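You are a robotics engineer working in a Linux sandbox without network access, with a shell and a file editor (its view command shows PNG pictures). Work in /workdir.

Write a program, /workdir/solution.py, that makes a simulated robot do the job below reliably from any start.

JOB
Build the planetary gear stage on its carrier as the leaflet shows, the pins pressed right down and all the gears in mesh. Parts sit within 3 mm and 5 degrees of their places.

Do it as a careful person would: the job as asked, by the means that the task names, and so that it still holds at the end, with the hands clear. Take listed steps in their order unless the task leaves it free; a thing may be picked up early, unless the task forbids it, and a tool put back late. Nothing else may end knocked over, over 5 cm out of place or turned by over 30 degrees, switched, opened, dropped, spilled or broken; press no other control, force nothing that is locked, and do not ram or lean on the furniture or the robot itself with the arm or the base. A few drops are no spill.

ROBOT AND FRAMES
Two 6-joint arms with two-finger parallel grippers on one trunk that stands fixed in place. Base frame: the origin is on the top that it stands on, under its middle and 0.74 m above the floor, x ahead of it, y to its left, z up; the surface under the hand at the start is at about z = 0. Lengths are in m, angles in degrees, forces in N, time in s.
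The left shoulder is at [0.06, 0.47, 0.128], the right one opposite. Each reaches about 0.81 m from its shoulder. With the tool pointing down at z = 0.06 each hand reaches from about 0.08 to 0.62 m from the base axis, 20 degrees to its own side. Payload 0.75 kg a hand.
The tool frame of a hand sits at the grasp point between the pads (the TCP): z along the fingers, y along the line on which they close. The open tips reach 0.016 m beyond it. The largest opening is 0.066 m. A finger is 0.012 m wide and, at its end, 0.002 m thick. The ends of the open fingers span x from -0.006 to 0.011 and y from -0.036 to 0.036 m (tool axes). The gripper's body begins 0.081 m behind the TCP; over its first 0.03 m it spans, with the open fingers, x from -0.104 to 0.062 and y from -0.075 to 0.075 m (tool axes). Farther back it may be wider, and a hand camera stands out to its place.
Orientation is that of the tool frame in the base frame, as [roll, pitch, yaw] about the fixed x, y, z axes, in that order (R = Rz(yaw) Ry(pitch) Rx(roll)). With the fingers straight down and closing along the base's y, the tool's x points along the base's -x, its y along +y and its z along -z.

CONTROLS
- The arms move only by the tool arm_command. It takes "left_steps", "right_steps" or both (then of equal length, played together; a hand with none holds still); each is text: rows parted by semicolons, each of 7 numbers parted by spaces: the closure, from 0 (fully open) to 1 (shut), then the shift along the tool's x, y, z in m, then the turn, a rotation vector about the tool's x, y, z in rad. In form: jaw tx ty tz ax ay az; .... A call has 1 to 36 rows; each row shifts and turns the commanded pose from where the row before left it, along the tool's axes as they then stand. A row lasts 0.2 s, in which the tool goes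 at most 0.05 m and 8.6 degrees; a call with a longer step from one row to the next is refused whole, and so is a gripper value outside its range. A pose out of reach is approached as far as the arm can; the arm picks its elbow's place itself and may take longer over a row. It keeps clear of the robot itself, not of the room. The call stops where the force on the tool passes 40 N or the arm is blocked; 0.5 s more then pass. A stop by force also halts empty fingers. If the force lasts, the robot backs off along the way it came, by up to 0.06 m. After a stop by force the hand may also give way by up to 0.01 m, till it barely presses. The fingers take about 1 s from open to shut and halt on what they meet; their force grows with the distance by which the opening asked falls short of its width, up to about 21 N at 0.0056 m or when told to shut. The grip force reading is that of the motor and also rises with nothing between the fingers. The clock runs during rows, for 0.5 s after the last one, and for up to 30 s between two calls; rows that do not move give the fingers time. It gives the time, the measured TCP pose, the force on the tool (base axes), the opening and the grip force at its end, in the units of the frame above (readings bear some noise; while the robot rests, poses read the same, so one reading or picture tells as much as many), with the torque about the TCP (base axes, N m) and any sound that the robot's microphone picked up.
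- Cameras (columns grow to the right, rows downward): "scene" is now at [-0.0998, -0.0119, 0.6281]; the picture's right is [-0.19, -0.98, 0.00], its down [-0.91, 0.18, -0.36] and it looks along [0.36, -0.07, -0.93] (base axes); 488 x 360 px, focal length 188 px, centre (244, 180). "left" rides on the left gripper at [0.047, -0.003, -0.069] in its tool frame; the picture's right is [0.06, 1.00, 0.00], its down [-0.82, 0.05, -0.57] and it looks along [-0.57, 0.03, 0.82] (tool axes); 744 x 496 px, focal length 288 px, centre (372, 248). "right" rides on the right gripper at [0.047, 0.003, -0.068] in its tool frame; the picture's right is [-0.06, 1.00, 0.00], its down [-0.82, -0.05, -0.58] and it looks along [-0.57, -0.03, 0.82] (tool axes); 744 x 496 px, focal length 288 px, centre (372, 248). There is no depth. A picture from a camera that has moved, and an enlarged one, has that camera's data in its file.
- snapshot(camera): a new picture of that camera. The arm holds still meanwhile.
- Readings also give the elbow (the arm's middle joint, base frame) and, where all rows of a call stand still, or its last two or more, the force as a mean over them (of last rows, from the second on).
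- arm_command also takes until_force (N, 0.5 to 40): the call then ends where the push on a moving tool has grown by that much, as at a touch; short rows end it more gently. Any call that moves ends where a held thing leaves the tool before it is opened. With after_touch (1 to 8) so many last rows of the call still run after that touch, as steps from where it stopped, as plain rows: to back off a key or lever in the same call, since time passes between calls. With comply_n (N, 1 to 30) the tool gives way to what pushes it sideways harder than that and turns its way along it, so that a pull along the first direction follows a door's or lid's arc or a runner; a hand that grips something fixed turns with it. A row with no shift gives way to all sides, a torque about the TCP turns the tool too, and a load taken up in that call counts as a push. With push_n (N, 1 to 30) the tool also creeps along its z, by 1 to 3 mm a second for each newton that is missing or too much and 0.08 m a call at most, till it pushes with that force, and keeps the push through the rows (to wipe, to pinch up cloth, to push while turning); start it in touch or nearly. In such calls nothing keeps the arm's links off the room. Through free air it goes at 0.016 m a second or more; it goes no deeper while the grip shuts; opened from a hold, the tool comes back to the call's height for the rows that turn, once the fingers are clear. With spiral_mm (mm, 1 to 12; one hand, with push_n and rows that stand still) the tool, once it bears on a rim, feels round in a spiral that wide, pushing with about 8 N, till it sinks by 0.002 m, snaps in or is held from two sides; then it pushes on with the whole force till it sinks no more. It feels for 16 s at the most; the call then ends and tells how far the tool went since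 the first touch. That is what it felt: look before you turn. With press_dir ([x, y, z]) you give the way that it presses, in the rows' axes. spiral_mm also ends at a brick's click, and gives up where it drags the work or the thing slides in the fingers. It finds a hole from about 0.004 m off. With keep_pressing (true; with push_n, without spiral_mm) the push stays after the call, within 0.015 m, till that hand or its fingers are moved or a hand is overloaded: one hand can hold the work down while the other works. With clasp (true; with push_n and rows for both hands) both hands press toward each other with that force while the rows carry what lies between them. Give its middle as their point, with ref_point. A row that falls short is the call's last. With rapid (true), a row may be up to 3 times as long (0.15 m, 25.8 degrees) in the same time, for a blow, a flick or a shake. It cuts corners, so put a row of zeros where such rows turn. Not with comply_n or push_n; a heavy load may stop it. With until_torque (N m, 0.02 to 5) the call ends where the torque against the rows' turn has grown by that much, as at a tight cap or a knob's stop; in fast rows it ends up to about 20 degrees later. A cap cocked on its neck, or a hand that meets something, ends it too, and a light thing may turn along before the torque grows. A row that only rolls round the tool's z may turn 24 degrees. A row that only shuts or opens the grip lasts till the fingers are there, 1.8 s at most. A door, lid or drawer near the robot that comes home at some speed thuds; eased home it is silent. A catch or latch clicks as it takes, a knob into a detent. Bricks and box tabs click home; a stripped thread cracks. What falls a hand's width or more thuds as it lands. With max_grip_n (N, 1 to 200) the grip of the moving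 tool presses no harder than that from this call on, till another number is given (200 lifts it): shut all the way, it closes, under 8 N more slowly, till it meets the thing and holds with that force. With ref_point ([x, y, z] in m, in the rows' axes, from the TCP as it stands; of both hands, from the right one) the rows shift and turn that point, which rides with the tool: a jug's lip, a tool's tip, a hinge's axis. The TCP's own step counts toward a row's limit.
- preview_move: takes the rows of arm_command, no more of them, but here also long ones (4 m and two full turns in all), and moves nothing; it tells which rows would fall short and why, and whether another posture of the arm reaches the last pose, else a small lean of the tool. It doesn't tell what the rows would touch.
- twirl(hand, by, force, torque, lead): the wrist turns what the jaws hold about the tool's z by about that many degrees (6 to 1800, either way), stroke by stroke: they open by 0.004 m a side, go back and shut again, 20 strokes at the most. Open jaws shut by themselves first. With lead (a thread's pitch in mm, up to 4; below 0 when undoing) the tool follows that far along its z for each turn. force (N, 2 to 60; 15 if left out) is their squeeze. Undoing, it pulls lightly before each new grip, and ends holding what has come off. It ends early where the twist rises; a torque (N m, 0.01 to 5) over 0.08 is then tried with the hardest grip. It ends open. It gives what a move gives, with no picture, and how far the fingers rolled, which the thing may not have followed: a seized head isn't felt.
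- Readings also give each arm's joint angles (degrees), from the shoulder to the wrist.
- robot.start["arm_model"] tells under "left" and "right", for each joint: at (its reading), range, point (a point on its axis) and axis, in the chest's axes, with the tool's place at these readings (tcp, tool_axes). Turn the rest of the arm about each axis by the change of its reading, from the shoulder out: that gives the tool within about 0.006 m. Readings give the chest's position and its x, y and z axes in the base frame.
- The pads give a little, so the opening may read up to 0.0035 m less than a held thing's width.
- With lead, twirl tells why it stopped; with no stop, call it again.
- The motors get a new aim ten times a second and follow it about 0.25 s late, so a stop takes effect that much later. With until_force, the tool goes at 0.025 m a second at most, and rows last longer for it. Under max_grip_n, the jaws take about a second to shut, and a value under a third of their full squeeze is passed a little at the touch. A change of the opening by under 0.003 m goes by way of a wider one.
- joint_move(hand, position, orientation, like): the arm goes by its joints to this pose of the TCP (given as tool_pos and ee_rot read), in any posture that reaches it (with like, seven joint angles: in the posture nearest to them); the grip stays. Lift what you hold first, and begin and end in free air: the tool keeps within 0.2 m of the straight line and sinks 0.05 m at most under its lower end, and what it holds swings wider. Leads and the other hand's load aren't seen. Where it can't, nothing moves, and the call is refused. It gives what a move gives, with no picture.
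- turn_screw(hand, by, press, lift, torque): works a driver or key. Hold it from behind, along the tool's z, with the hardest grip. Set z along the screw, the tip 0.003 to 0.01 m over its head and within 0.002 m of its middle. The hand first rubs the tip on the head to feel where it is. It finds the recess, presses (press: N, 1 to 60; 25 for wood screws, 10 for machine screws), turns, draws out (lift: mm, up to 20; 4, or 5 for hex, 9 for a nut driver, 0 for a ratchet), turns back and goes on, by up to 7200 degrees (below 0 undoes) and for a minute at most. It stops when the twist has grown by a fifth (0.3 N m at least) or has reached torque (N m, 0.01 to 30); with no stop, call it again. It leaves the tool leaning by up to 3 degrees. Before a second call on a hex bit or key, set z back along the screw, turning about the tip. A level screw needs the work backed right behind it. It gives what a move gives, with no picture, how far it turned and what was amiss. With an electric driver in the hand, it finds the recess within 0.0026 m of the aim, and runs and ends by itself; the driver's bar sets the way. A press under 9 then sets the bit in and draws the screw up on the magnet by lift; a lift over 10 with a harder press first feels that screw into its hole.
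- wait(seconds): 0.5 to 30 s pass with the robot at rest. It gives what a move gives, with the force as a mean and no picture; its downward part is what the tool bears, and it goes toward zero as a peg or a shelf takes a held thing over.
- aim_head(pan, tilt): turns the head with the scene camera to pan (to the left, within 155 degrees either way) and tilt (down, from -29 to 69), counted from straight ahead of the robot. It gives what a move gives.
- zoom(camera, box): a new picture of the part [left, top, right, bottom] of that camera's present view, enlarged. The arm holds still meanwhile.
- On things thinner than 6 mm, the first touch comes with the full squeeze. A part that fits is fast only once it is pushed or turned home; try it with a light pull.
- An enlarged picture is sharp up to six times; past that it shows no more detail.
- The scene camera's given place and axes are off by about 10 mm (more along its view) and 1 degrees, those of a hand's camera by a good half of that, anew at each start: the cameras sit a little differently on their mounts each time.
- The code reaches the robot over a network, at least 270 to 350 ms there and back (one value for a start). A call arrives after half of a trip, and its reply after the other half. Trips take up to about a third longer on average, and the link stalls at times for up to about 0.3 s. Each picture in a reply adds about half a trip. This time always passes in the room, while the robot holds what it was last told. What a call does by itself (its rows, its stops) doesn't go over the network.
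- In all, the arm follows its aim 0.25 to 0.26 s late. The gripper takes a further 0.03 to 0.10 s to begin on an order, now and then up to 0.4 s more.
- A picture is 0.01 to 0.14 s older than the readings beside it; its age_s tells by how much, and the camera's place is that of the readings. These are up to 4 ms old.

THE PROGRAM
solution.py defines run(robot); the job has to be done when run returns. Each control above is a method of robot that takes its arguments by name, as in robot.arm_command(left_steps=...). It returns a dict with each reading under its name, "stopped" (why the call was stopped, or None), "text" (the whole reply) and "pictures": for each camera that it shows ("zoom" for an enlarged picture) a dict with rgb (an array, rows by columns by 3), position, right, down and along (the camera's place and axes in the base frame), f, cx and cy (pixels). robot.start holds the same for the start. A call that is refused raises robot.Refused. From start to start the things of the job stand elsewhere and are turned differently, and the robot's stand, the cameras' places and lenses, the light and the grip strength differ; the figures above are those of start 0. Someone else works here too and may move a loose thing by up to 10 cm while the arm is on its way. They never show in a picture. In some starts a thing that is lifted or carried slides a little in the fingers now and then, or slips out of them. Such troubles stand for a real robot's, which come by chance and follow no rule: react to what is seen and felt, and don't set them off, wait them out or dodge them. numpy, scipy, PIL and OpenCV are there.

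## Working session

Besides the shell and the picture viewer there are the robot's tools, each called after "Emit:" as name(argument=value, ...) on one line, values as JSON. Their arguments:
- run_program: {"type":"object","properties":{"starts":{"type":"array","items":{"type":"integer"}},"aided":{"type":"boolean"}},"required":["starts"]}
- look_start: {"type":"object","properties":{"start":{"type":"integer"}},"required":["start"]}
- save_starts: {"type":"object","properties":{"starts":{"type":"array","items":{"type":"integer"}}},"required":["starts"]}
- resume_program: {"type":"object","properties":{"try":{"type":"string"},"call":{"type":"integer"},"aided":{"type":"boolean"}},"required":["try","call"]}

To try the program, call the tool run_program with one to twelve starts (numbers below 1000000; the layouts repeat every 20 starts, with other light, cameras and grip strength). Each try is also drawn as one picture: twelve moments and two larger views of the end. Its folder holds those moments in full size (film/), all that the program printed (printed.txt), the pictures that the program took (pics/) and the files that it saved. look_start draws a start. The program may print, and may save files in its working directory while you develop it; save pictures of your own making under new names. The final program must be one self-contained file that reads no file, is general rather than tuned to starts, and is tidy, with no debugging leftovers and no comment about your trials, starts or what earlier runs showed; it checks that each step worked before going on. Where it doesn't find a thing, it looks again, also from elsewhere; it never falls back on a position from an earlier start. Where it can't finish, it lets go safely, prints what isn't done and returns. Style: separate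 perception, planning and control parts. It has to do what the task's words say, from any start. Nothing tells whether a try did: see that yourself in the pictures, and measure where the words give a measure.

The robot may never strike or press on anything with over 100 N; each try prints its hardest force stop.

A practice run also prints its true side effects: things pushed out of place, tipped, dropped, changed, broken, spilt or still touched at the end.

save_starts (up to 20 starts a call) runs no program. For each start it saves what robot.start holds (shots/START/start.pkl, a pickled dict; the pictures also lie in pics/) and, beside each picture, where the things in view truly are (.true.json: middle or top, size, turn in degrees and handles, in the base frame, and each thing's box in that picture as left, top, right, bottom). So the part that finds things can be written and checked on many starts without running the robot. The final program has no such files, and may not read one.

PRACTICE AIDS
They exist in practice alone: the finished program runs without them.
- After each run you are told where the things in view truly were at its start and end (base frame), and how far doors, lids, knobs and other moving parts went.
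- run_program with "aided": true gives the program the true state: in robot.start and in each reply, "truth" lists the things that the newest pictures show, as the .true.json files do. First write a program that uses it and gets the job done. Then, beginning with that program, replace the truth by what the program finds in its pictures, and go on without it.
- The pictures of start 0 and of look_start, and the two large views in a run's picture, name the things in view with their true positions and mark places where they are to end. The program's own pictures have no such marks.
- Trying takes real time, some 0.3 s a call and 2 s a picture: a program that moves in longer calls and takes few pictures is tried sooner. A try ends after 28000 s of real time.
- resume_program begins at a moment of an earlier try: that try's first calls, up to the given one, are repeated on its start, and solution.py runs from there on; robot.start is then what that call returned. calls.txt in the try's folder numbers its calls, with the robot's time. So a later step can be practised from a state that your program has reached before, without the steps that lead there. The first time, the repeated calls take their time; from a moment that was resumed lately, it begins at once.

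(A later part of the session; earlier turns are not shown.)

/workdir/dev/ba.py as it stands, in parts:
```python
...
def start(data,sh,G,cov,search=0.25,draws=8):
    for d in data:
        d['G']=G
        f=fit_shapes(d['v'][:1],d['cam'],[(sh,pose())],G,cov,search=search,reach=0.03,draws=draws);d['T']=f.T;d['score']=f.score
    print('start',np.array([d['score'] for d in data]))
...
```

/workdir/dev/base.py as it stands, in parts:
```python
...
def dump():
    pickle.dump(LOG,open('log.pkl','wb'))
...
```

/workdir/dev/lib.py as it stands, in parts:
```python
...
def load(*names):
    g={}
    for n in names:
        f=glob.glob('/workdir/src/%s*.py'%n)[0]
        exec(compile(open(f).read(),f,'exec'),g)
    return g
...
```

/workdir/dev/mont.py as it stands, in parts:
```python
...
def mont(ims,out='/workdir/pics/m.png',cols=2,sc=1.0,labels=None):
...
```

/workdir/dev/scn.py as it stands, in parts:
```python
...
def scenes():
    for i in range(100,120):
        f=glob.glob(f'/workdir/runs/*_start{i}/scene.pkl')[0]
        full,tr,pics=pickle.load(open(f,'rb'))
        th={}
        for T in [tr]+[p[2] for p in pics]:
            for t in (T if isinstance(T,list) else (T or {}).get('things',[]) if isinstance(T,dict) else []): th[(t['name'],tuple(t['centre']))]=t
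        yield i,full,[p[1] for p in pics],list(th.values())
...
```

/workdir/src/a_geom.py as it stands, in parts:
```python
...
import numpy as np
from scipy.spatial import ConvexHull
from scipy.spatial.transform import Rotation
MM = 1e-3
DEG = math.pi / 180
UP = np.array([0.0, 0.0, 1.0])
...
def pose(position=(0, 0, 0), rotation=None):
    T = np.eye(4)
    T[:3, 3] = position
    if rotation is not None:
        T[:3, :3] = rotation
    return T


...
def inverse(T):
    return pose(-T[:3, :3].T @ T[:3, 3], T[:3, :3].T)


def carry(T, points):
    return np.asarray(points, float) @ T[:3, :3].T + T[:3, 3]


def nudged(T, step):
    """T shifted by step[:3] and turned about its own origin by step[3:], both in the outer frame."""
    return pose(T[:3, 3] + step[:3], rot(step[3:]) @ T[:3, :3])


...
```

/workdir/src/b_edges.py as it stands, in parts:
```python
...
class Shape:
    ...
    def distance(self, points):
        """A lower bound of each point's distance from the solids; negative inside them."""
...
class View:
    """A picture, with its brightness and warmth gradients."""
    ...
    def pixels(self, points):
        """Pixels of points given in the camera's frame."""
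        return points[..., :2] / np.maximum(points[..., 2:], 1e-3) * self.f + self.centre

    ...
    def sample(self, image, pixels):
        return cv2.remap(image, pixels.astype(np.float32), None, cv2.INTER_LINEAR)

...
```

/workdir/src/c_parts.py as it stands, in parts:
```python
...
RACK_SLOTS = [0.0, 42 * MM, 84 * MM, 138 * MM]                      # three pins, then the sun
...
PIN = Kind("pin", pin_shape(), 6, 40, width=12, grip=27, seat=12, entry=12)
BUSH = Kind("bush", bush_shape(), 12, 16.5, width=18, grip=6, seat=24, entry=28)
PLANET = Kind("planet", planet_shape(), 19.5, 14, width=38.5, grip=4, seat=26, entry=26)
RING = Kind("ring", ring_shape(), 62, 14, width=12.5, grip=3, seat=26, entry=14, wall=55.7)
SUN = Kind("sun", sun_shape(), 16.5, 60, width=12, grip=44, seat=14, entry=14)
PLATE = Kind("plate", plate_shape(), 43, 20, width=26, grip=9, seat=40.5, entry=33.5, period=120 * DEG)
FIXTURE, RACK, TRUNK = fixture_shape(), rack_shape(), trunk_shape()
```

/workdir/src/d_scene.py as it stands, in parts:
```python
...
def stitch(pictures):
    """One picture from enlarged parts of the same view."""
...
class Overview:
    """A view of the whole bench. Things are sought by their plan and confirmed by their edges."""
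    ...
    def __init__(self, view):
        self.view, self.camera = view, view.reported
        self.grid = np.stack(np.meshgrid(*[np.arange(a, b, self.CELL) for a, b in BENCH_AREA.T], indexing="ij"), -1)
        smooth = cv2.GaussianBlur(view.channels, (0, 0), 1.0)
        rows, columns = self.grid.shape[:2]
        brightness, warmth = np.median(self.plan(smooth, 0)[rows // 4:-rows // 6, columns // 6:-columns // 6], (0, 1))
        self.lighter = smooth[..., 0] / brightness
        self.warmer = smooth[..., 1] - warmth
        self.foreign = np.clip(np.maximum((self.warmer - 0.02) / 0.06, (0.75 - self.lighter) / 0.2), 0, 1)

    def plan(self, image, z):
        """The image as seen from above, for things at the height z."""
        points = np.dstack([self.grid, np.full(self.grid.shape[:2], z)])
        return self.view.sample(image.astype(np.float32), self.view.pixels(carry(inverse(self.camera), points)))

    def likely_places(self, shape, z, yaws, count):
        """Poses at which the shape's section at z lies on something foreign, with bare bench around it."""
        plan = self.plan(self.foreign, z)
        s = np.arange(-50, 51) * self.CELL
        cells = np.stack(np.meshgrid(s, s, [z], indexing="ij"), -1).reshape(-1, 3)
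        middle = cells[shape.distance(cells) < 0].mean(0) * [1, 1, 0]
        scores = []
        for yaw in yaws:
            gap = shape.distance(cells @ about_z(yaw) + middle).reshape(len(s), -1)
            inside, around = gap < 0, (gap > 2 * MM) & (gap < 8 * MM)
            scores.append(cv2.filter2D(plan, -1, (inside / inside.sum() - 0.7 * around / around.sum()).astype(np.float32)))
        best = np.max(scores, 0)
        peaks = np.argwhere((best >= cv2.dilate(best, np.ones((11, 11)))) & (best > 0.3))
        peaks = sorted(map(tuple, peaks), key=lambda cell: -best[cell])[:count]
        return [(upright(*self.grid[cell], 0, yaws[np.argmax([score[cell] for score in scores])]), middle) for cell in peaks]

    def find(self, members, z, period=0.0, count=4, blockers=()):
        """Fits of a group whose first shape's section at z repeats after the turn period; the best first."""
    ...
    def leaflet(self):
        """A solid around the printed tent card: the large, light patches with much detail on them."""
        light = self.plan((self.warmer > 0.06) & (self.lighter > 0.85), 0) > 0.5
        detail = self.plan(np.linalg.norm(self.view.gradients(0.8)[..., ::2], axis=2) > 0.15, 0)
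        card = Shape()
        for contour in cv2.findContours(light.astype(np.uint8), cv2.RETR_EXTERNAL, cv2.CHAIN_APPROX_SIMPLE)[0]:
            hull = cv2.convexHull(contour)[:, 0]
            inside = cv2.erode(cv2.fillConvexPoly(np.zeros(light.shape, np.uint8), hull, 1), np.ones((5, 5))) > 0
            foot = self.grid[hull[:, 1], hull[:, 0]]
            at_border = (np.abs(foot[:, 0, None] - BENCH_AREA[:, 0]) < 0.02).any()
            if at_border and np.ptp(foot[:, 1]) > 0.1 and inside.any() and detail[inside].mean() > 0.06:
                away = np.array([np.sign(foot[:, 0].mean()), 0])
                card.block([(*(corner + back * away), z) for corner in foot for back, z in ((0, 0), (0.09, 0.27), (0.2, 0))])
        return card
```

```bash
cd /workdir && cat src/e_linkage.py src/f_arm.py; cat dev/lib.py dev/build.py dev/scn.py dev/t_scene.py dev/x_scene.py
```

```text
# ======================================================================================
# Control: the arm's linkage and its calibration
# ======================================================================================

class Linkage:
    """Waist, shoulder, elbow, forearm roll, wrist pitch and wrist roll, with the elbow up."""

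    UPPER_ARM = np.array([0.0596, 0.0, 0.300])
    FOREARM, HAND = 0.300, 0.1997
    LOW = np.array([-170, -100, 16, -100, -95, -165]) * DEG
    HIGH = np.array([170, 67, 170, 100, 122, 165]) * DEG

    def __init__(self, shoulder):
        self.shoulder = np.array(shoulder, float)

    def chain(self, q):
        """The tool's pose, and a point and the axis of each joint."""
        waist = about_z(q[0])
        forearm = waist @ about_y(q[1] + q[2])
        rolled = forearm @ about_z(q[3])
        tool = rolled @ about_y(q[4]) @ about_z(q[5])
        elbow = self.shoulder + waist @ about_y(q[1]) @ self.UPPER_ARM
        wrist = elbow + self.FOREARM * forearm[:, 2]
        points = np.array([self.shoulder, self.shoulder, elbow, wrist, wrist, wrist])
        axes = np.array([UP, waist[:, 1], waist[:, 1], forearm[:, 2], rolled[:, 1], tool[:, 2]])
        return pose(wrist + self.HAND * tool[:, 2], tool), points, axes

    def forward(self, q):
        return self.chain(q)[0]

    def jacobian(self, q, point):
        _, points, axes = self.chain(q)
        return np.c_[np.cross(axes, point - points), axes].T

    def joints(self, T):
        """Joint angles for a tool pose; a pose out of reach gives the stretched arm."""
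        wrist = T[:3, 3] - self.HAND * T[:3, 2] - self.shoulder
        out, upper = math.hypot(wrist[0], wrist[1]), np.linalg.norm(self.UPPER_ARM)
        bend = math.acos(np.clip((wrist @ wrist - upper ** 2 - self.FOREARM ** 2) / (2 * upper * self.FOREARM), -1, 1))
        rise = math.atan2(out, wrist[2]) - math.atan2(self.FOREARM * math.sin(bend), upper + self.FOREARM * math.cos(bend))
        crank = math.atan2(self.UPPER_ARM[0], self.UPPER_ARM[2])
        R = (about_z(bearing(wrist)) @ about_y(rise + bend)).T @ T[:3, :3]
        return np.array([bearing(wrist), rise - crank, bend + crank, bearing(R[:, 2]),
                         math.acos(np.clip(R[2, 2], -1, 1)), math.atan2(R[2, 1], -R[2, 0])])

    def allows(self, q):
        return bool((q > self.LOW).all() and (q < self.HIGH).all())

    def load(self, q):
        """The torque of the arm's own weight on each joint."""
        T, points, axes = self.chain(q)
        elbow, wrist = points[2], points[3]
        masses = [(1, 0.8, (self.shoulder + elbow) / 2), (2, 0.35, elbow + 0.35 * (wrist - elbow)),
                  (3, 0.45, elbow + 0.8 * (wrist - elbow)), (4, 0.15, wrist + 0.04 * T[:3, 2]),
                  (5, 0.6, wrist + 0.1 * T[:3, 2] - 0.01 * T[:3, 0])]
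        torque = np.zeros(6)
        for last, mass, centre in masses:
            lever = centre - points[:last + 1]
            torque[:last + 1] += 9.81 * mass * (lever[:, 0] * axes[:last + 1, 1] - lever[:, 1] * axes[:last + 1, 0])
        return torque


class Calibration:
    """Where a hand truly is at given joint readings, learnt from its camera's views of the fixture.

    Its values are the joints' offsets, the give of shoulder and elbow under load, the shift of the
    arm's base, and the shift and turn of the hand on the wrist.
    """

    USUAL = np.r_[np.zeros(6), -0.03 * DEG, -0.2 * DEG, np.zeros(9)]
    DEVIATION = np.r_[[2.5 * DEG] * 6, 0.05 * DEG, 0.15 * DEG, [12 * MM] * 3, [1.5 * MM] * 3, [0.5 * DEG] * 3]
    NOISE = spread(0.4 * MM, 0.15 * DEG)

    def __init__(self, linkage):
        self.linkage = linkage
        self.values, self.covariance = self.USUAL.copy(), np.diag(self.DEVIATION ** 2)
        self.sightings = []
        self.latest = None          # joints of the latest sighting, and what the model missed there

    @property
    def base(self):
        return self.values[8:11]

    def model(self, q, load):
        """The hand's pose, and its change with the values."""
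        bent = q + self.values[:6]
        bent[1:3] += self.values[6:8] * load[1:3]
        flange, points, axes = self.linkage.chain(bent)
        T = flange @ nudged(pose(), self.values[11:])
        joints = np.c_[np.cross(axes, T[:3, 3] - points), axes].T
        T[:3, 3] += self.base
        return T, np.c_[joints, joints[:, 1:3] * load[1:3], np.eye(6, 3), np.kron(np.eye(2), flange[:3, :3])]

    def hand(self, q):
        T = self.model(q, self.linkage.load(q))[0]
        if self.latest is None:
            return T
        there, missed = self.latest
        return nudged(T, missed * math.exp(-np.sum(((q - there)[:5] / (20 * DEG)) ** 2)))

    def doubt(self, q):
        slopes = self.model(q, self.linkage.load(q))[1]
        return slopes @ self.covariance @ slopes.T + self.NOISE

    def joints(self, T, rounds=3):
        """The joint readings at which the hand is at T."""
        aim = T
        for _ in range(rounds):
            q = self.linkage.joints(aim)
            aim = nudged(self.linkage.forward(q), difference(T, self.hand(q)))
        return self.linkage.joints(aim)

    def learn(self, q, T, covariance, lasting=True):
        """Takes in a sighting of the hand; one made under load holds only until the next."""
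        load = self.linkage.load(q)
        if lasting:
            self.sightings.append((q, load, T, np.linalg.inv(covariance + self.NOISE)))
            for _ in range(3):
                self._improve()
        self.latest = (q, difference(T, self.model(q, load)[0]))

    def _improve(self):
        information = np.diag(self.DEVIATION ** -2.0)
        pull = information @ (self.USUAL - self.values)
        for q, load, seen, weight in self.sightings:
            T, slopes = self.model(q, load)
            error = difference(seen, T)
            if len(self.sightings) > 3:
                weight = weight / (1 + error @ weight @ error / 30)
            information = information + slopes.T @ weight @ slopes
            pull = pull + slopes.T @ weight @ error
        self.covariance = np.linalg.inv(information)
        self.values = self.values + self.covariance @ pull


# ======================================================================================
# Control: moving a soft arm whose joints stick
# ======================================================================================

class Trouble(Exception):
    """A step didn't work out."""


class Arm:
    """One arm, moved by its joints. Poses of the hand are true ones, by the arm's calibration.

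    A joint moves only once its command leads it by more than its friction takes up, so the arm
    keeps track of each joint's lead, and turns it round at once where the joint is to turn round.
    """

    SAG = np.array([0, -0.2, -0.2, 0, 0, 0]) * DEG                  # per N m of load
    FRICTION = np.array([0.16, 0.06, 0.06, 0.18, 0.24, 0.22]) * DEG
    FRICTION_PER_LOAD = np.array([0, 0.085, 0.085, 0, 0, 0]) * DEG
    STIFFNESS = np.array([200.0, 140, 100, 30, 37, 10])             # N m / rad
    ROW_SHIFT, ROW_TURN, ROWS = 0.045, 8 * DEG, 36

    def __init__(self, robot, name):
        self.robot, self.name = robot, name
        shoulder = np.array(robot.start["arm_model"][name]["point"][1]) + robot.start["chest position"]
        self.linkage = Linkage(shoulder)
        self.calibration = Calibration(self.linkage)
        self.lead, self.closure, self.stopped = np.zeros(6), 0.0, None
        self._read(robot.start)
        self.first_view = View(robot.start["pictures"][name])
        self.reported_mount = inverse(self.linkage.forward(self.q)) @ self.first_view.reported
        self.mount = self.reported_mount

    def _read(self, reply):
        rotation = Rotation.from_euler("xyz", reply[self.name + "_ee_rot"], degrees=True).as_matrix()
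        self.q = self.linkage.joints(pose(reply[self.name + "_tool_pos"], rotation))
        self.width, self.force = reply[self.name + "_gripper_width"], np.array(reply[self.name + "_force"])

    @property
    def hand(self):
        return self.calibration.hand(self.q)

    @property
    def camera(self):
        return self.hand @ self.mount

    def _friction(self, q):
        return self.FRICTION + self.FRICTION_PER_LOAD * np.abs(self.linkage.load(q))

    def _balance(self, q):
        """The command that holds the arm at q with no help from friction."""
        return q + self.SAG * self.linkage.load(q)

    def _rows(self, commands):
        rows = []
        for a, b in zip(commands, commands[1:]):
            step = difference(self.linkage.forward(b), self.linkage.forward(a))
            parts = int(1.1 * max(np.linalg.norm(step[:3]) / self.ROW_SHIFT, np.linalg.norm(step[3:]) / self.ROW_TURN)) + 1
            poses = [self.linkage.forward(a + (b - a) * k / parts) for k in range(parts + 1)]
            for step in (inverse(A) @ B for A, B in zip(poses, poses[1:])):
                rows.append(" ".join(f"{value:.6f}" for value in (self.closure, *step[:3, 3], *rotvec(step))))
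        return rows

    def _send(self, commands, touching):
        """Plays joint commands from the present one on; tells whether all were played."""
        rows = self._rows([self._balance(self.q) + self.lead] + list(commands))
        calls = -(-len(rows) // self.ROWS)
        for k in range(calls):
            steps = "; ".join(rows[k * len(rows) // calls:(k + 1) * len(rows) // calls])
            reply = self.robot.arm_command(**{self.name + "_steps": steps})
            self._read(reply)
            self.stopped = reply["stopped"] or next((key for key in reply if "out of reach" in key), None)
            if self.stopped:
                self.lead = np.zeros(6)
                return False
        self.lead = commands[-1] - self._balance(self.q)
        if not touching:
            self.lead = np.clip(self.lead, -self._friction(self.q), self._friction(self.q))
        return True

    def follow(self, path, touching=False, push=None):
        """Goes through joint readings, a row for each; push holds the extra torques to be given at each."""
        commands, before = [], self.q
        way = np.zeros(6)
        for k, q in enumerate(path):
            way = np.where(np.abs(q - before) > 0.004 * DEG, np.sign(q - before), way)
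            commands.append(self._balance(q) + way * self._friction(q) + (0 if push is None else push[k] / self.STIFFNESS))
            before = q
        return self._send(commands + commands[-1:], touching)

    def line(self, T, pace=0.02):
        """Joint readings along the straight line to T, with a gentle start and end."""
        start = self.hand
        step = difference(T, start)
        count = 1 + int(1.5 * max(np.linalg.norm(step[:3]) / pace, np.linalg.norm(step[3:]) / (250 * pace * DEG)))
        return [self.calibration.joints(nudged(start, step * ease((k + 1) / count))) for k in range(count)]

    def move(self, T, pace=0.02):
        return self.follow(self.line(T, pace))

    def set_fingers(self, width, touching=False):
        self.closure = float(np.clip(1 - width / WIDEST, 0, 1))
        return self._send([self._balance(self.q) + self.lead] * 2, touching)

    def miss(self, T, point):
        """What is left between hand and T, at a point of the hand, once the shoulder alone has levelled them.

        Also gives the turn of the shoulder that this takes, and the joints' effect on the point.
        """
        q = self.q.copy()
        for _ in range(3):
            hand = self.calibration.hand(q)
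            slopes = self.linkage.jacobian(q, carry(self.linkage.forward(q), point))
            error = np.r_[carry(T, point) - carry(hand, point), rotvec(T @ inverse(hand))]
            q[1] += error[2] / slopes[2, 1]
        return error, q[1] - self.q[1], slopes

    def poise(self, T, point, height, tolerance, spin=1.0 * DEG, tries=8):
        """Comes to rest some height over T, so that lowering the shoulder alone brings a point home.

        Large errors go to the whole arm; small ones go to the wrist, which moves more finely.
        """
        for _ in range(tries):
            error, turn, slopes = self.miss(T, point)
            rise = -turn * slopes[2, 1] - height
            off, tilt = np.linalg.norm(error[:2]), np.linalg.norm(error[3:5])
            height_suits = -max(0.4 * height, 1 * MM) < rise < max(height, 1 * MM)
            if off < tolerance and tilt < 0.8 * DEG and abs(error[5]) < spin and height_suits:
                return True
            step = np.zeros(6)
            weights = np.r_[[1 / (0.1 * MM)] * 3, [1 / DEG] * 2, 1 / spin]
            step[[1, 3, 4, 5]] = np.linalg.lstsq(slopes[:, [1, 3, 4, 5]] * weights[:, None], error * weights, rcond=None)[0]
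            if np.linalg.norm((error - slopes @ step)[3:5]) > 0.6 * DEG:
                step = np.linalg.solve(slopes, error)
            step[1] = 0 if height_suits and not step[2] else step[1] + turn + height / slopes[2, 1]
            step[np.abs(step) < np.array([0.03, 0, 0.03, 0.3 * tolerance / 0.2 / DEG, 0.3 * tolerance / 0.2 / DEG, 0.2]) * DEG] = 0
            if not self.follow([self.q + step]):
                return False
        return False

    def look(self, box=None):
        """A picture of the hand's camera, or of a box in it; the joint readings are brought up to date."""
        reply = self.robot.snapshot(camera=self.name) if box is None else self.robot.zoom(camera=self.name, box=box)
        view = View(next(iter(reply["pictures"].values())))
        command = self._balance(self.q) + self.lead
        self.q = self.linkage.joints(view.reported @ inverse(self.reported_mount))
        self.lead = command - self._balance(self.q)
        return view
import sys,pickle,glob,os,time
sys.path.insert(0,'/workdir/dev')
from mont import mont
def load(*names):
    g={}
    for n in names:
        f=glob.glob('/workdir/src/%s*.py'%n)[0]
        exec(compile(open(f).read(),f,'exec'),g)
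    return g
def draw(g,view,camera,placed,blockers=(),sc=2,img=None,col=(255,0,0),crop=None):
    import cv2,numpy as np
    back=g['inverse'](camera)
    o=g['Outline'](view,[(s,back@T) for s,T in placed],[(s,back@T,m) for s,T,m in blockers])
    if img is None: img=cv2.resize(view.rgb,None,fx=sc,fy=sc,interpolation=cv2.INTER_CUBIC)
    for p,n in zip(o.pixels,o.normals):
        q=(p+0.5)*sc-0.5;t=np.array([n[1],-n[0]])*1.5
        cv2.line(img,tuple(int(v*16) for v in q-t),tuple(int(v*16) for v in q+t),col,1,cv2.LINE_AA,4)
    if crop is not None and len(o):
        lo=np.maximum((o.pixels.min(0)-crop)*sc,0).astype(int);hi=((o.pixels.max(0)+crop)*sc).astype(int)
        return img[lo[1]:hi[1],lo[0]:hi[0]].copy()
    return img
import sys,glob
# usage: build.py [extra dev files...]; '-only a_,e_' restricts the src parts
args=sys.argv[1:]
parts=sorted(glob.glob('/workdir/src/*.py'))
if args and args[0]=='-only':
    parts=[p for p in parts if p.split('/')[-1][:2] in args[1].split(',')];args=args[2:]
open('/workdir/solution.py','w').write(''.join(open(p).read() for p in parts)+''.join('\n\n'+open(a).read() for a in args))
from lib import *
import numpy as np,cv2
def scenes():
    for i in range(100,120):
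        f=glob.glob(f'/workdir/runs/*_start{i}/scene.pkl')[0]
        full,tr,pics=pickle.load(open(f,'rb'))
        th={}
        for T in [tr]+[p[2] for p in pics]:
            for t in (T if isinstance(T,list) else (T or {}).get('things',[]) if isinstance(T,dict) else []): th[(t['name'],tuple(t['centre']))]=t
        yield i,full,[p[1] for p in pics],list(th.values())
def stitch(pics,f=760):
    lo=np.min([[-p['cx']/p['f'],-p['cy']/p['f']] for p in pics],0);hi=np.max([[(p['rgb'].shape[1]-p['cx'])/p['f'],(p['rgb'].shape[0]-p['cy'])/p['f']] for p in pics],0)
    size=((hi-lo)*f).astype(int);c=-lo*f;rgb=np.zeros((size[1],size[0],3),np.uint8)
    for p in pics:
        s=f/p['f'];A=np.array([[s,0,c[0]-0.5-s*(p['cx']-0.5)],[0,s,c[1]-0.5-s*(p['cy']-0.5)]])
        cv2.warpAffine(p['rgb'],A,tuple(size),rgb,cv2.INTER_LINEAR,cv2.BORDER_TRANSPARENT)
    return dict(pics[0],rgb=rgb,f=f,cx=c[0],cy=c[1])
if __name__=='__main__':
    ims={}
    for i,full,pics,th in scenes():
        ims[i]=stitch(pics)['rgb']
    print(len(th),th[0],ims[119].shape)
    mont([ims[i] for i in(101,104,111,116)],cols=2,sc=0.7)
    mont([ims[i] for i in ims if i not in(101,104,111,116)],cols=4,sc=0.33,out='/workdir/pics/m2.png')
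from scn import scenes
from lib import *
g=load('a_','b_','c_','d_');globals().update(g)
np.set_printoptions(precision=2,suppress=True,linewidth=200)
names={BUSH:'flanged bronze bush',PLANET:'planet gear',RING:'ring gear',PLATE:'carrier plate'}
ims=[]
for i,full,pics,th in scenes():
    t0=time.time()
    o=Overview(View(stitch(pics)))
    bl=[(TRUNK,pose(),5*MM)]
    fx=o.find([(FIXTURE,pose())],20*MM,120*DEG,3,bl)
    rk=o.find([(RACK,pose())]+[(k.shape,pose((x,0,z))) for k,x,z in zip([PIN]*3+[SUN],RACK_SLOTS,[.004]*3+[.006])],15*MM,180*DEG,3,bl)
    sun=[t for t in th if t['name']=='sun gear shaft'][0]
    line='%d fix %s %s yaw %.1f rack %s err %s'%(i,np.array([f.score for f in fx]),fx[0].T[:2,3]*1e3,bearing(fx[0].T[:3,0])/DEG,np.array([f.score for f in rk]),((carry(rk[0].T,[.138,0,0])-sun['centre'])[:2]*1e3).round(0))
    im=o.view.rgb.copy()
    for k,z,n in((BUSH,8,8),(PLANET,13,8),(RING,13,3),(PLATE,5,4)):
        fs=o.find([(k.shape,pose())],z*MM,k.period,n,bl)
        T=np.array([t['centre'][:2] for t in th if t['name']==names[k]])
        e=[np.linalg.norm(T-f.T[:2,3],axis=1).min() for f in fs]
        good=[f.score for f,d in zip(fs,e) if d<0.03];bad=[f.score for f,d in zip(fs,e) if d>=0.03]
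        line+=' | %s %d %.2f/%.2f'%(k.name,len(good),min(good+[9]),max(bad+[0]))
    c=o.leaflet();line+=' card %d %.1fs'%(len(c.blocks),time.time()-t0)
    print(line)
    pl=o.plan(o.foreign,0.01);P=np.dstack([o.grid,np.full(pl.shape,0.002)]).reshape(-1,3)
    im=np.dstack([pl*255]*3).astype(np.uint8);im[(c.distance(P)<0).reshape(pl.shape),1]=0
    ims.append(im[::-1,::-1].copy())
mont(ims,cols=4,sc=0.85)
import pickle
def run(robot):
    arms=[Arm(robot,h) for h in('left','right')]
    for a in arms:
        b=a.q[0];sh=a.linkage.shoulder
        def at(b,r,z): return a.linkage.joints(pose(sh*[1,1,0]+r*heading(b)+z*UP,about_z(b)@about_y(math.pi)))
        path=[];q0=a.q
        for q1 in(at(b,0.3,0.33),at(0,0.3,0.33)):
            n=2+int(np.abs(q1-q0).max()/(3*DEG));path+=[q0+(q1-q0)*ease((k+1)/n) for k in range(n)];q0=q1
        a.follow(path)
    r=robot.aim_head(pan=0,tilt=69)
    full=robot.snapshot(camera='scene');v=View(full['pictures']['scene'])
    c=v.pixels(carry(inverse(v.reported),[(x,y,0) for x in(-0.16,0.42) for y in(-0.52,0.52)]))
    lo,hi=np.maximum(c.min(0),0),np.minimum(c.max(0),v.size)
    pics=[]
    for i in range(3):
        for j in range(2):
            a=lo+(hi-lo)*[i/3,j/2];b=lo+(hi-lo)*[(i+1)/3,(j+1)/2]
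            box=[max(int(a[0])-2,0),max(int(a[1])-2,0),min(int(b[0])+2,488),min(int(b[1])+2,360)]
            z=robot.zoom(camera='scene',box=box);pics.append((box,dict(z['pictures']['zoom']),z.get('truth')))
    pickle.dump((dict(full['pictures']['scene']),full.get('truth'),pics),open('scene.pkl','wb'))
    print([(b,p['rgb'].shape,p['f']) for b,p,_ in pics[:1]])
```

View /workdir/start0/pics/000_scene.png

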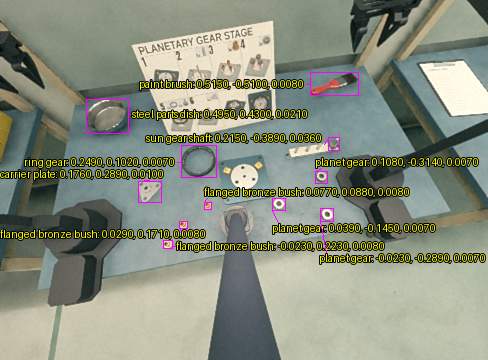

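```bash
cd /workdir && cat dev/mont.py; python3 - <<'E'
import sys;sys.path.insert(0,'dev')
from scn import *
for i,full,pics,th in scenes():
    if i==101:
        print(full['position'],full['f'])
        for t in th: print(t)
E
cd dev && python3 scn.py
```

```text
from PIL import Image, ImageDraw
import numpy as np
def mont(ims,out='/workdir/pics/m.png',cols=2,sc=1.0,labels=None):
    ims=[Image.fromarray(i) if isinstance(i,np.ndarray) else (Image.open(i) if isinstance(i,str) else i) for i in ims]
    w=int(max(i.width for i in ims)*sc);h=int(max(i.height for i in ims)*sc)
    M=Image.new('RGB',(w*cols,h*((len(ims)+cols-1)//cols)))
    for k,im in enumerate(ims):
        if sc!=1: im=im.resize((int(im.width*sc),int(im.height*sc)),Image.LANCZOS)
        im=im.convert('RGB')
        if labels: ImageDraw.Draw(im).text((4,4),str(labels[k]),fill='red')
        M.paste(im,((k%cols)*w,(k//cols)*h))
    M.save(out)
[-9.87e-02 -1.00e-04  6.28e-01] 189.2
{'name': 'flanged bronze bush', 'centre': [0.014, 0.125, 0.008], 'size': [0.024, 0.024, 0.016], 'yaw': -90.0, 'tilt': 0, 'foot_top_z': [0.0, 0.017]}
{'name': 'planet gear', 'centre': [0.013, -0.097, 0.007], 'size': [0.039, 0.039, 0.014], 'yaw': -74.0, 'tilt': 0, 'foot_top_z': [0.0, 0.014]}
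{'name': 'flanged bronze bush', 'centre': [-0.035, 0.134, 0.008], 'size': [0.024, 0.024, 0.016], 'yaw': -53.0, 'tilt': 0, 'foot_top_z': [0.0, 0.017]}
{'name': 'planet gear', 'centre': [0.155, -0.215, 0.007], 'size': [0.039, 0.039, 0.014], 'yaw': -91.0, 'tilt': 0, 'foot_top_z': [0.0, 0.014]}
{'name': 'flanged bronze bush', 'centre': [0.02, 0.169, 0.008], 'size': [0.024, 0.024, 0.016], 'yaw': -110.0, 'tilt': 0, 'foot_top_z': [0.0, 0.017]}
{'name': 'planet gear', 'centre': [0.09, -0.25, 0.007], 'size': [0.039, 0.039, 0.014], 'yaw': -43.0, 'tilt': 0, 'foot_top_z': [0.0, 0.014]}
{'name': 'sun gear shaft', 'centre': [0.215, -0.389, 0.036], 'size': [0.033, 0.033, 0.06], 'yaw': -90.0, 'tilt': 0, 'foot_top_z': [0.006, 0.066]}
{'name': 'carrier plate', 'centre': [0.219, 0.238, 0.01], 'size': [0.082, 0.074, 0.02], 'yaw': -95.0, 'tilt': 0, 'foot_top_z': [0.0, 0.02]}
{'name': 'ring gear', 'centre': [0.227, 0.1, 0.007], 'size': [0.124, 0.124, 0.014], 'yaw': -101.0, 'tilt': 0, 'foot_top_z': [0.0, 0.014]}
{'name': 'steel parts dish', 'centre': [0.495, 0.43, 0.021], 'size': [0.15, 0.146, 0.042], 'yaw': -90.0, 'tilt': 0, 'foot_top_z': [0.0, 0.042]}
{'name': 'paint brush', 'centre': [0.515, -0.51, 0.008], 'size': [0.22, 0.051, 0.017], 'yaw': -76.0, 'tilt': 0, 'foot_top_z': [0.0, 0.017], 'handles': [[0.5, -0.447, 0.008]]}
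{'name': 'planet pin', 'centre': [0.215, -0.251, 0.024], 'size': [0.012, 0.012, 0.04], 'yaw': -90.0, 'tilt': 0, 'foot_top_z': [0.004, 0.044]}
{'name': 'planet pin', 'centre': [0.215, -0.293, 0.024], 'size': [0.012, 0.012, 0.04], 'yaw': -90.0, 'tilt': 0, 'foot_top_z': [0.004, 0.044]}
{'name': 'planet pin', 'centre': [0.215, -0.335, 0.024], 'size': [0.012, 0.012, 0.04], 'yaw': -90.0, 'tilt': 0, 'foot_top_z': [0.004, 0.044]}
14 {'name': 'flanged bronze bush', 'centre': [0.052, 0.138, 0.008], 'size': [0.024, 0.024, 0.016], 'yaw': -116.0, 'tilt': 0, 'foot_top_z': [0.0, 0.017]} (676, 1420, 3)
```

View /workdir/pics/m.png

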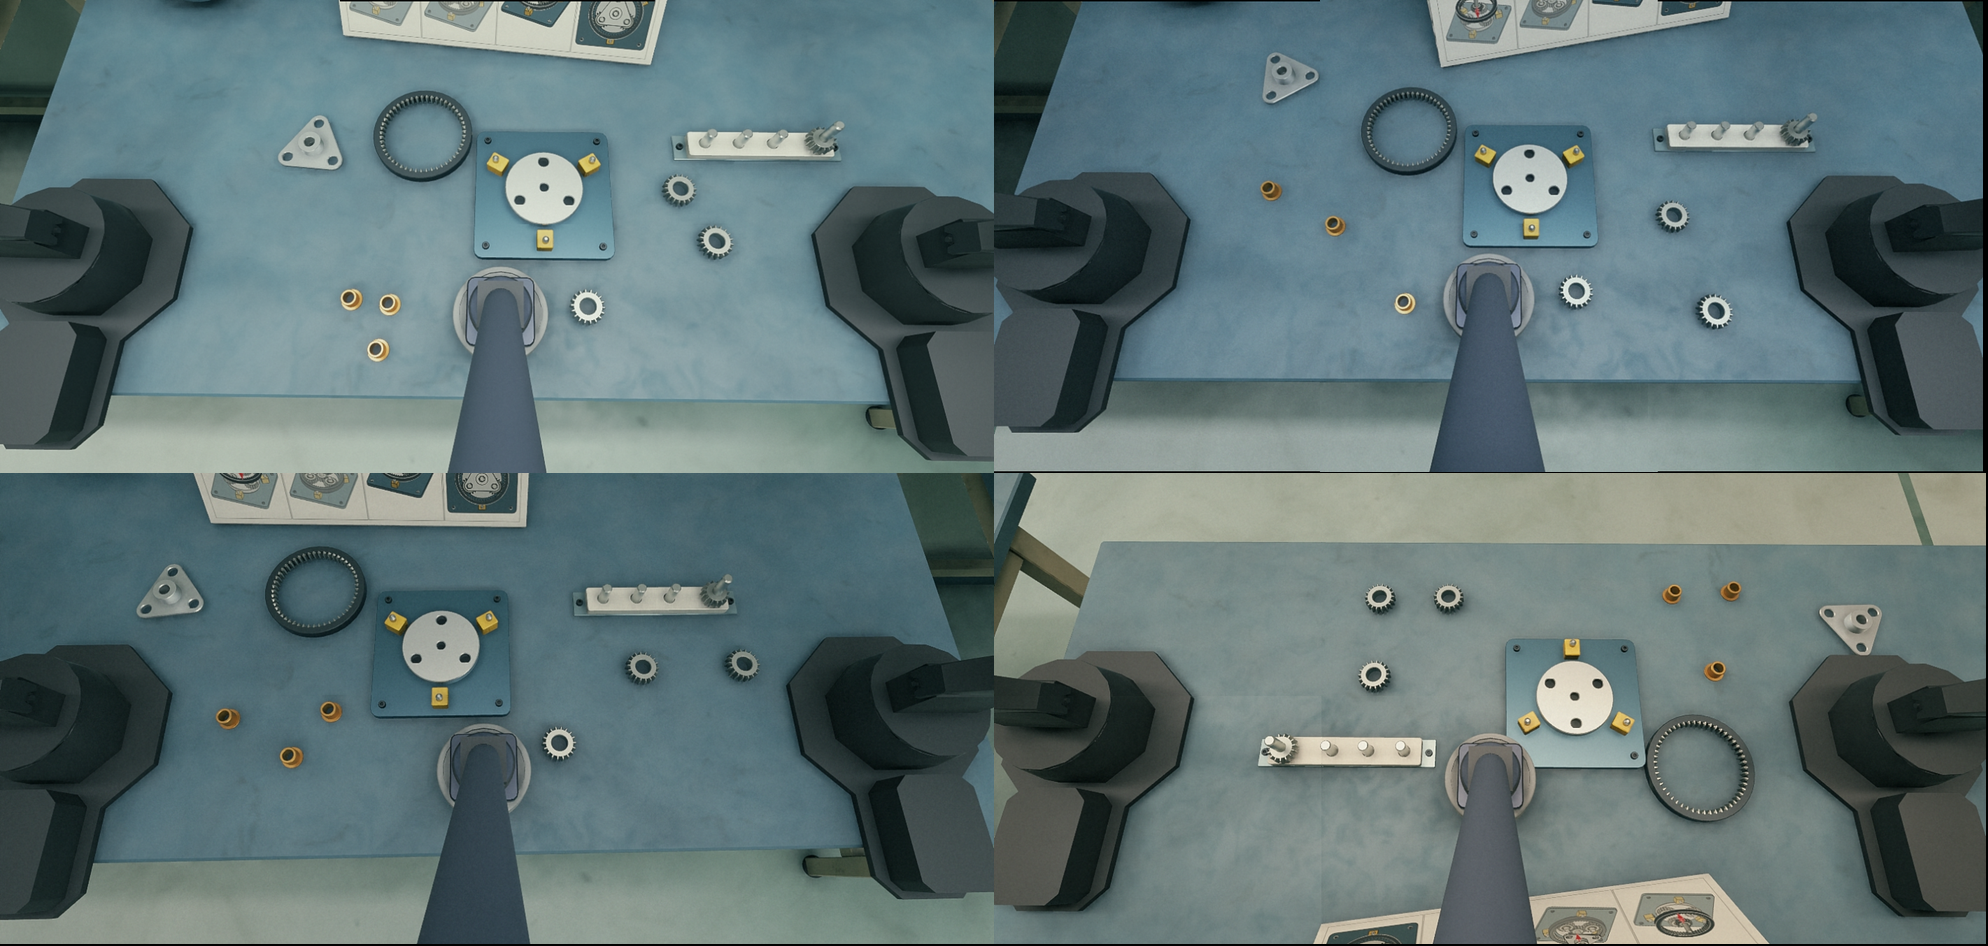

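```bash
cd /workdir && python3 - <<'E'
import re
s=open('src/d_scene.py').read()
old=s[s.index("        smooth = cv2.GaussianBlur(view.channels"):s.index("    def plan(self")]
new='''        smooth = cv2.GaussianBlur(view.channels, (0, 0), 1.0)
        smooth[..., 0] = np.log(smooth[..., 0])
        self.lighter, self.warmer = np.moveaxis(smooth - self.bare_bench(smooth), 2, 0)
        self.foreign = np.clip(np.maximum((self.warmer - 0.02) / 0.06, (-0.3 - self.lighter) / 0.3), 0, 1)

    def bare_bench(self, image):
        """What the image would be with nothing on the bench."""
        middle = self.plan(image, 0)[50:-50, 90:-90]
        coarse = cv2.resize(image, None, fx=0.1, fy=0.1, interpolation=cv2.INTER_AREA)
        usual = np.median(middle, (0, 1))
        coarse[(np.abs(coarse - usual) > [0.4, 0.13]).any(2)] = usual
        return cv2.resize(median_filter(coarse, (15, 15, 1)), image.shape[1::-1])

'''
s=s.replace(old,new).replace("(self.lighter > 0.85)","(self.lighter > -0.16)")
open('src/d_scene.py','w').write(s)
s=open('src/a_geom.py').read()
s=s.replace("from scipy.spatial import ConvexHull","from scipy.ndimage import median_filter\nfrom scipy.spatial import ConvexHull")
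open('src/a_geom.py','w').write(s)
E
sed -i 's/bl=\[(TRUNK,pose(),5\*MM)\]/bl=[]/; s/d<0.03/d<0.04/; s/d>=0.03/d>=0.04/' dev/t_scene.py; cd dev && python3 t_scene.py
```

```text
100 fix [0.85 0.02 0.02] [148.05 -42.75] yaw -0.6 rack [0.41 0.23 0.21] err [ -8. -32.] | bush 3 0.82/0.48 | planet 3 0.83/0.33 | ring 1 0.58/0.32 | plate 1 0.69/0.24 card 1 1.6s
101 fix [0.84 0.04 0.03] [144.47 -54.33] yaw -0.8 rack [0.23 0.21 0.04] err [147. 335.] | bush 3 0.75/0.43 | planet 3 0.80/0.38 | ring 1 0.42/0.27 | plate 1 0.59/0.12 card 1 1.5s
102 fix [0.84 0.07 0.03] [161.14  44.11] yaw 0.0 rack [0.45 0.25 0.23] err [ 10. 146.] | bush 3 0.77/0.51 | planet 3 0.81/0.34 | ring 1 0.55/0.24 | plate 1 0.68/0.12 card 1 1.5s
103 fix [0.83 0.13 0.05] [170.74 -39.89] yaw 0.4 rack [0.25 0.24 0.  ] err [ 13. 151.] | bush 3 0.79/0.44 | planet 3 0.82/0.36 | ring 1 0.79/0.29 | plate 1 0.69/0.24 card 1 1.5s
104 fix [0.85 0.06 0.05] [154.96 -48.34] yaw -0.3 rack [0.4  0.27 0.04] err [  1. -40.] | bush 3 0.76/0.47 | planet 3 0.83/0.38 | ring 1 0.55/0.22 | plate 1 0.67/0.16 card 1 1.5s
105 fix [0.85 0.14 0.05] [146.79  60.35] yaw 1.3 rack [0.28 0.06 0.  ] err [ -1. 152.] | bush 3 0.79/0.49 | planet 3 0.83/0.34 | ring 1 0.54/0.31 | plate 1 0.75/0.19 card 1 1.4s
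106 fix [0.85 0.05 0.04] [153.29 -37.94] yaw 0.1 rack [0.39 0.24 0.07] err [  2. -30.] | bush 3 0.80/0.46 | planet 3 0.84/0.36 | ring 1 0.76/0.30 | plate 1 0.66/0.18 card 1 1.5s
107 fix [0.84 0.13 0.07] [148.24 -40.25] yaw 0.0 rack [0.38 0.23 0.01] err [ -3. -33.] | bush 3 0.78/0.47 | planet 3 0.84/0.38 | ring 1 0.44/0.31 | plate 1 0.66/0.18 card 1 1.4s
108 fix [0.86 0.05 0.02] [143.79 -38.19] yaw 1.5 rack [0.4  0.3  0.07] err [  4. -27.] | bush 3 0.84/0.49 | planet 3 0.85/0.38 | ring 1 0.56/0.31 | plate 1 0.72/0.15 card 1 1.4s
109 fix [0.85 0.06 0.04] [152.77  37.99] yaw -1.4 rack [0.4  0.21 0.15] err [ -8. -52.] | bush 3 0.83/0.47 | planet 3 0.83/0.37 | ring 1 0.56/0.33 | plate 1 0.72/0.24 card 1 1.4s
110 fix [0.84 0.04 0.03] [152.02  -9.6 ] yaw -0.0 rack [0.22 0.1  0.07] err [  3. 109.] | bush 4 0.33/0.45 | planet 3 0.80/0.38 | ring 1 0.72/0.28 | plate 1 0.66/0.22 card 1 1.4s
111 fix [0.82 0.06 0.05] [162.25  72.85] yaw 1.1 rack [0.27 0.22 0.  ] err [146. 409.] | bush 4 0.29/0.48 | planet 3 0.81/0.38 | ring 1 0.45/0.31 | plate 1 0.37/0.33 card 1 1.4s
112 fix [0.85 0.05 0.04] [153.58 -46.75] yaw -0.2 rack [0.39 0.28 0.  ] err [  2. -35.] | bush 3 0.82/0.49 | planet 3 0.81/0.34 | ring 1 0.55/0.33 | plate 1 0.71/0.10 card 1 1.4s
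113 fix [0.85 0.04 0.04] [144.54  59.18] yaw 0.2 rack [0.49 0.23 0.08] err [ -7. 160.] | bush 3 0.84/0.50 | planet 3 0.86/0.38 | ring 1 0.45/0.32 | plate 1 0.67/0.13 card 1 1.4s
114 fix [0.81 0.04 0.03] [155.97 -48.8 ] yaw -0.5 rack [0.21 0.21 0.07] err [156. 344.] | bush 3 0.75/0.47 | planet 3 0.81/0.32 | ring 1 0.78/0.29 | plate 1 0.64/0.22 card 1 1.4s
115 fix [0.82 0.17 0.05] [163.19  -1.14] yaw -0.1 rack [0.23 0.2  0.09] err [185. 226.] | bush 4 0.37/0.37 | planet 3 0.82/0.37 | ring 1 0.63/0.08 | plate 3 0.32/0.19 card 1 1.3s
116 fix [0.81 0.09 0.07] [ 95.   -99.33] yaw 179.7 rack [0.29 0.28 0.21] err [ -5. -69.] | bush 4 0.34/0.46 | planet 3 0.85/0.38 | ring 1 0.53/0.19 | plate 1 0.67/0.20 card 2 1.4s
117 fix [0.84 0.13 0.04] [127.48 -41.93] yaw 0.6 rack [0.43 0.3  0.08] err [-24. 169.] | bush 4 0.33/0.45 | planet 3 0.79/0.33 | ring 1 0.57/0.30 | plate 1 0.71/0.30 card 1 1.4s
118 fix [0.85 0.04 0.03] [152.19 -66.9 ] yaw -0.9 rack [0.34 0.26 0.05] err [ -2. -60.] | bush 3 0.83/0.50 | planet 3 0.81/0.38 | ring 1 0.45/0.29 | plate 1 0.68/0.13 card 1 1.4s
119 fix [0.86 0.14 0.03] [151.57 -43.97] yaw -0.8 rack [0.41 0.28 0.  ] err [ -5. -34.] | bush 3 0.84/0.49 | planet 3 0.87/0.37 | ring 1 0.57/0.33 | plate 1 0.75/0.10 card 1 1.4s
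```

```bash
cd /workdir && python3 - <<'E'
s=open('src/d_scene.py').read()
s=s.replace("        middle = cells[shape.distance(cells) < 0].mean(0) * [1, 1, 0]\n","        middle = shape.samples[:, :3].mean(0) * [1, 1, 0]\n")
open('src/d_scene.py','w').write(s)
E
cat > dev/t_scene2.py <<'E'
from scn import scenes
from lib import *
g=load('a_','b_','c_','d_');globals().update(g)
np.set_printoptions(precision=2,suppress=True,linewidth=200)
names={BUSH:'flanged bronze bush',PLANET:'planet gear',RING:'ring gear',PLATE:'carrier plate'}
cams={};ims=[]
for i,full,pics,th in scenes():
    o=Overview(View(stitch(pics)))
    P=[];U=[]
    rk=o.find([(RACK,pose())]+[(k.shape,pose((x,0,z))) for k,x,z in zip([PIN]*3+[SUN],RACK_SLOTS,[.004]*3+[.006])],15*MM,180*DEG,3)
    print(i,np.array([f.score for f in rk]),end=' ')
    for k,z,n,m in((BUSH,8,8,3),(PLANET,13,8,3),(RING,13,3,1),(PLATE,5,4,1)):
        fs=o.find([(k.shape,pose())],z*MM,k.period,n)[:m]
        T=np.array([t['centre'][:2] for t in th if t['name']==names[k]])
        for f in fs:
            j=np.linalg.norm(T-f.T[:2,3],axis=1).argmin()
            if f.score>0.4: P.append([*T[j],z*MM]);U.append(carry(f.T,UP*z*MM))
    sun=[t for t in th if t['name']=='sun gear shaft'][0]
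    P.append([*sun['centre'][:2],.015]);U.append(carry(rk[0].T,[.138,0,.015]))
    P=np.array(P);U=np.array(U);px=o.view.pixels(carry(inverse(o.camera),U))
    from scipy.optimize import least_squares
    def res(x): return np.r_[(o.view.pixels(carry(inverse(nudged(o.camera,x)),P))-px).ravel()/0.5,x[:3]/0.015,x[3:]/0.02]
    r=least_squares(res,np.zeros(6),loss='soft_l1')
    print('cam',r.x[:3]*1e3,r.x[3:]/DEG,'rms',np.std(r.fun[:-6])/2)
    cam=nudged(o.camera,r.x);cams[i]=cam
    if i in(101,104,116):
        # plan views of landmarks
        for c,z in(((0,0.47),0.02),((0,0),0.02),((0,-0.47),0.02)):
            s=np.arange(-300,300)*0.0005
            G=np.stack(np.meshgrid(c[0]-s,c[1]-s,[z],indexing='ij'),-1)[:,:,0]
            ims.append(np.clip(o.view.sample(o.view.rgb,o.view.pixels(carry(inverse(cam),G)))*1.5,0,255).astype(np.uint8))
pickle.dump(cams,open('scenecams.pkl','wb'))
mont(ims,cols=3,sc=0.8)
E
cd dev && python3 t_scene2.py; python3 - <<'E'
import pickle
for i in range(0,20,3):
    s=pickle.load(open(f'/workdir/shots/{i}/start.pkl','rb'))
    print(s['arm_model']['left']['point'][:2],s['arm_model']['right']['point'][:2],s['chest position'])
E
```

```text
100 [0.72 0.28 0.21] cam [-18.06 -18.74  -3.74] [ 0.65 -1.84  0.75] rms 0.8813072957041466
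101 [0.23 0.2  0.04] cam [-18.44  -4.41 -27.82] [ 0.47 -3.07  0.29] rms 93.89242914553962
102 [0.25 0.23 0.07] cam [-18.67   0.26   7.92] [ 0.41 -0.45  0.11] rms 96.62833685354336
103 [0.25 0.   0.  ] cam [-43.35  21.    -8.05] [-2.34 -2.21 -1.17] rms 32.22911158606191
104 [0.32 0.04 0.  ] cam [-28.91   8.67  -8.  ] [-1.   -2.31 -0.06] rms 33.650176158127785
105 [0.28 0.03 0.  ] cam [-25.66   2.58   8.1 ] [-0.69 -2.07 -1.37] rms 33.55587835923138
106 [0.61 0.23 0.08] cam [-11.9  -10.99  -7.49] [-0.15 -1.05 -0.1 ] rms 1.2308969079661976
107 [0.23 0.05 0.04] cam [-36.28  -0.15 -17.41] [-0.89 -3.92 -0.24] rms 32.063009980627896
108 [0.27 0.08 0.04] cam [-23.55   2.3   -5.38] [-0.41 -2.8  -1.92] rms 33.147073552190534
109 [0.34 0.13 0.01] cam [-23.97  -6.01   3.09] [ 0.93 -1.76  1.59] rms 35.23803875826608
110 [0.21 0.11 0.05] cam [-21.71   9.48 -23.62] [ 0.02 -2.65 -0.02] rms 31.77764449641199
111 [0.27 0.22 0.01] cam [-33.57 -11.43 -30.5 ] [-0.39 -2.94 -1.09] rms 105.59389690744294
112 [0.28 0.07 0.  ] cam [-25.06 -13.95   8.92] [ 0.88 -1.54  0.25] rms 34.23496684349351
113 [0.27 0.09 0.06] cam [-16.21   2.25  -6.16] [-0.84 -2.06 -0.5 ] rms 33.08322315931049
114 [0.21 0.07 0.05] cam [-38.14   4.38 -13.95] [-0.54 -3.24  0.  ] rms 30.78539517151873
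115 [0.21 0.08 0.06] cam [  5.97  -6.66 -16.79] [0.68 0.91 0.14] rms 8.067936415011548
116 [0.73 0.28 0.22] cam [ 5.16 -0.5   2.96] [-0.09  0.07  0.27] rms 2.0751542719681955
117 [0.3  0.09 0.05] cam [-27.45  -1.98   2.92] [-0.2  -4.06 -0.7 ] rms 34.86452240073175
118 [0.73 0.26 0.05] cam [-11.    11.29  -9.64] [ 0.07 -1.07  0.79] rms 1.7241921534413163
119 [0.33 0.08 0.  ] cam [-27.32  -4.39  -3.87] [-0.41 -2.3   0.54] rms 34.47107806486338
[[0.06, 0.47, -0.048], [0.06, 0.47, 0.0]] [[0.06, -0.47, -0.048], [0.06, -0.47, 0.0]] [-0.0001, -0.0, 0.128]
[[0.06, 0.47, -0.048], [0.06, 0.47, 0.0]] [[0.06, -0.47, -0.048], [0.06, -0.47, 0.0]] [0.0, -0.0, 0.128]
[[0.06, 0.47, -0.048], [0.06, 0.47, 0.0]] [[0.06, -0.47, -0.048], [0.06, -0.47, 0.0]] [-0.0, -0.0001, 0.1282]
[[0.06, 0.47, -0.048], [0.06, 0.47, 0.0]] [[0.06, -0.47, -0.048], [0.06, -0.47, 0.0]] [-0.0, 0.0001, 0.1281]
[[0.06, 0.47, -0.048], [0.06, 0.47, 0.0]] [[0.06, -0.47, -0.048], [0.06, -0.47, 0.0]] [-0.0, 0.0001, 0.1279]
[[0.06, 0.47, -0.048], [0.06, 0.47, 0.0]] [[0.06, -0.47, -0.048], [0.06, -0.47, 0.0]] [0.0001, 0.0001, 0.1279]
[[0.06, 0.47, -0.048], [0.06, 0.47, 0.0]] [[0.06, -0.47, -0.048], [0.06, -0.47, 0.0]] [-0.0001, 0.0002, 0.1279]
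```

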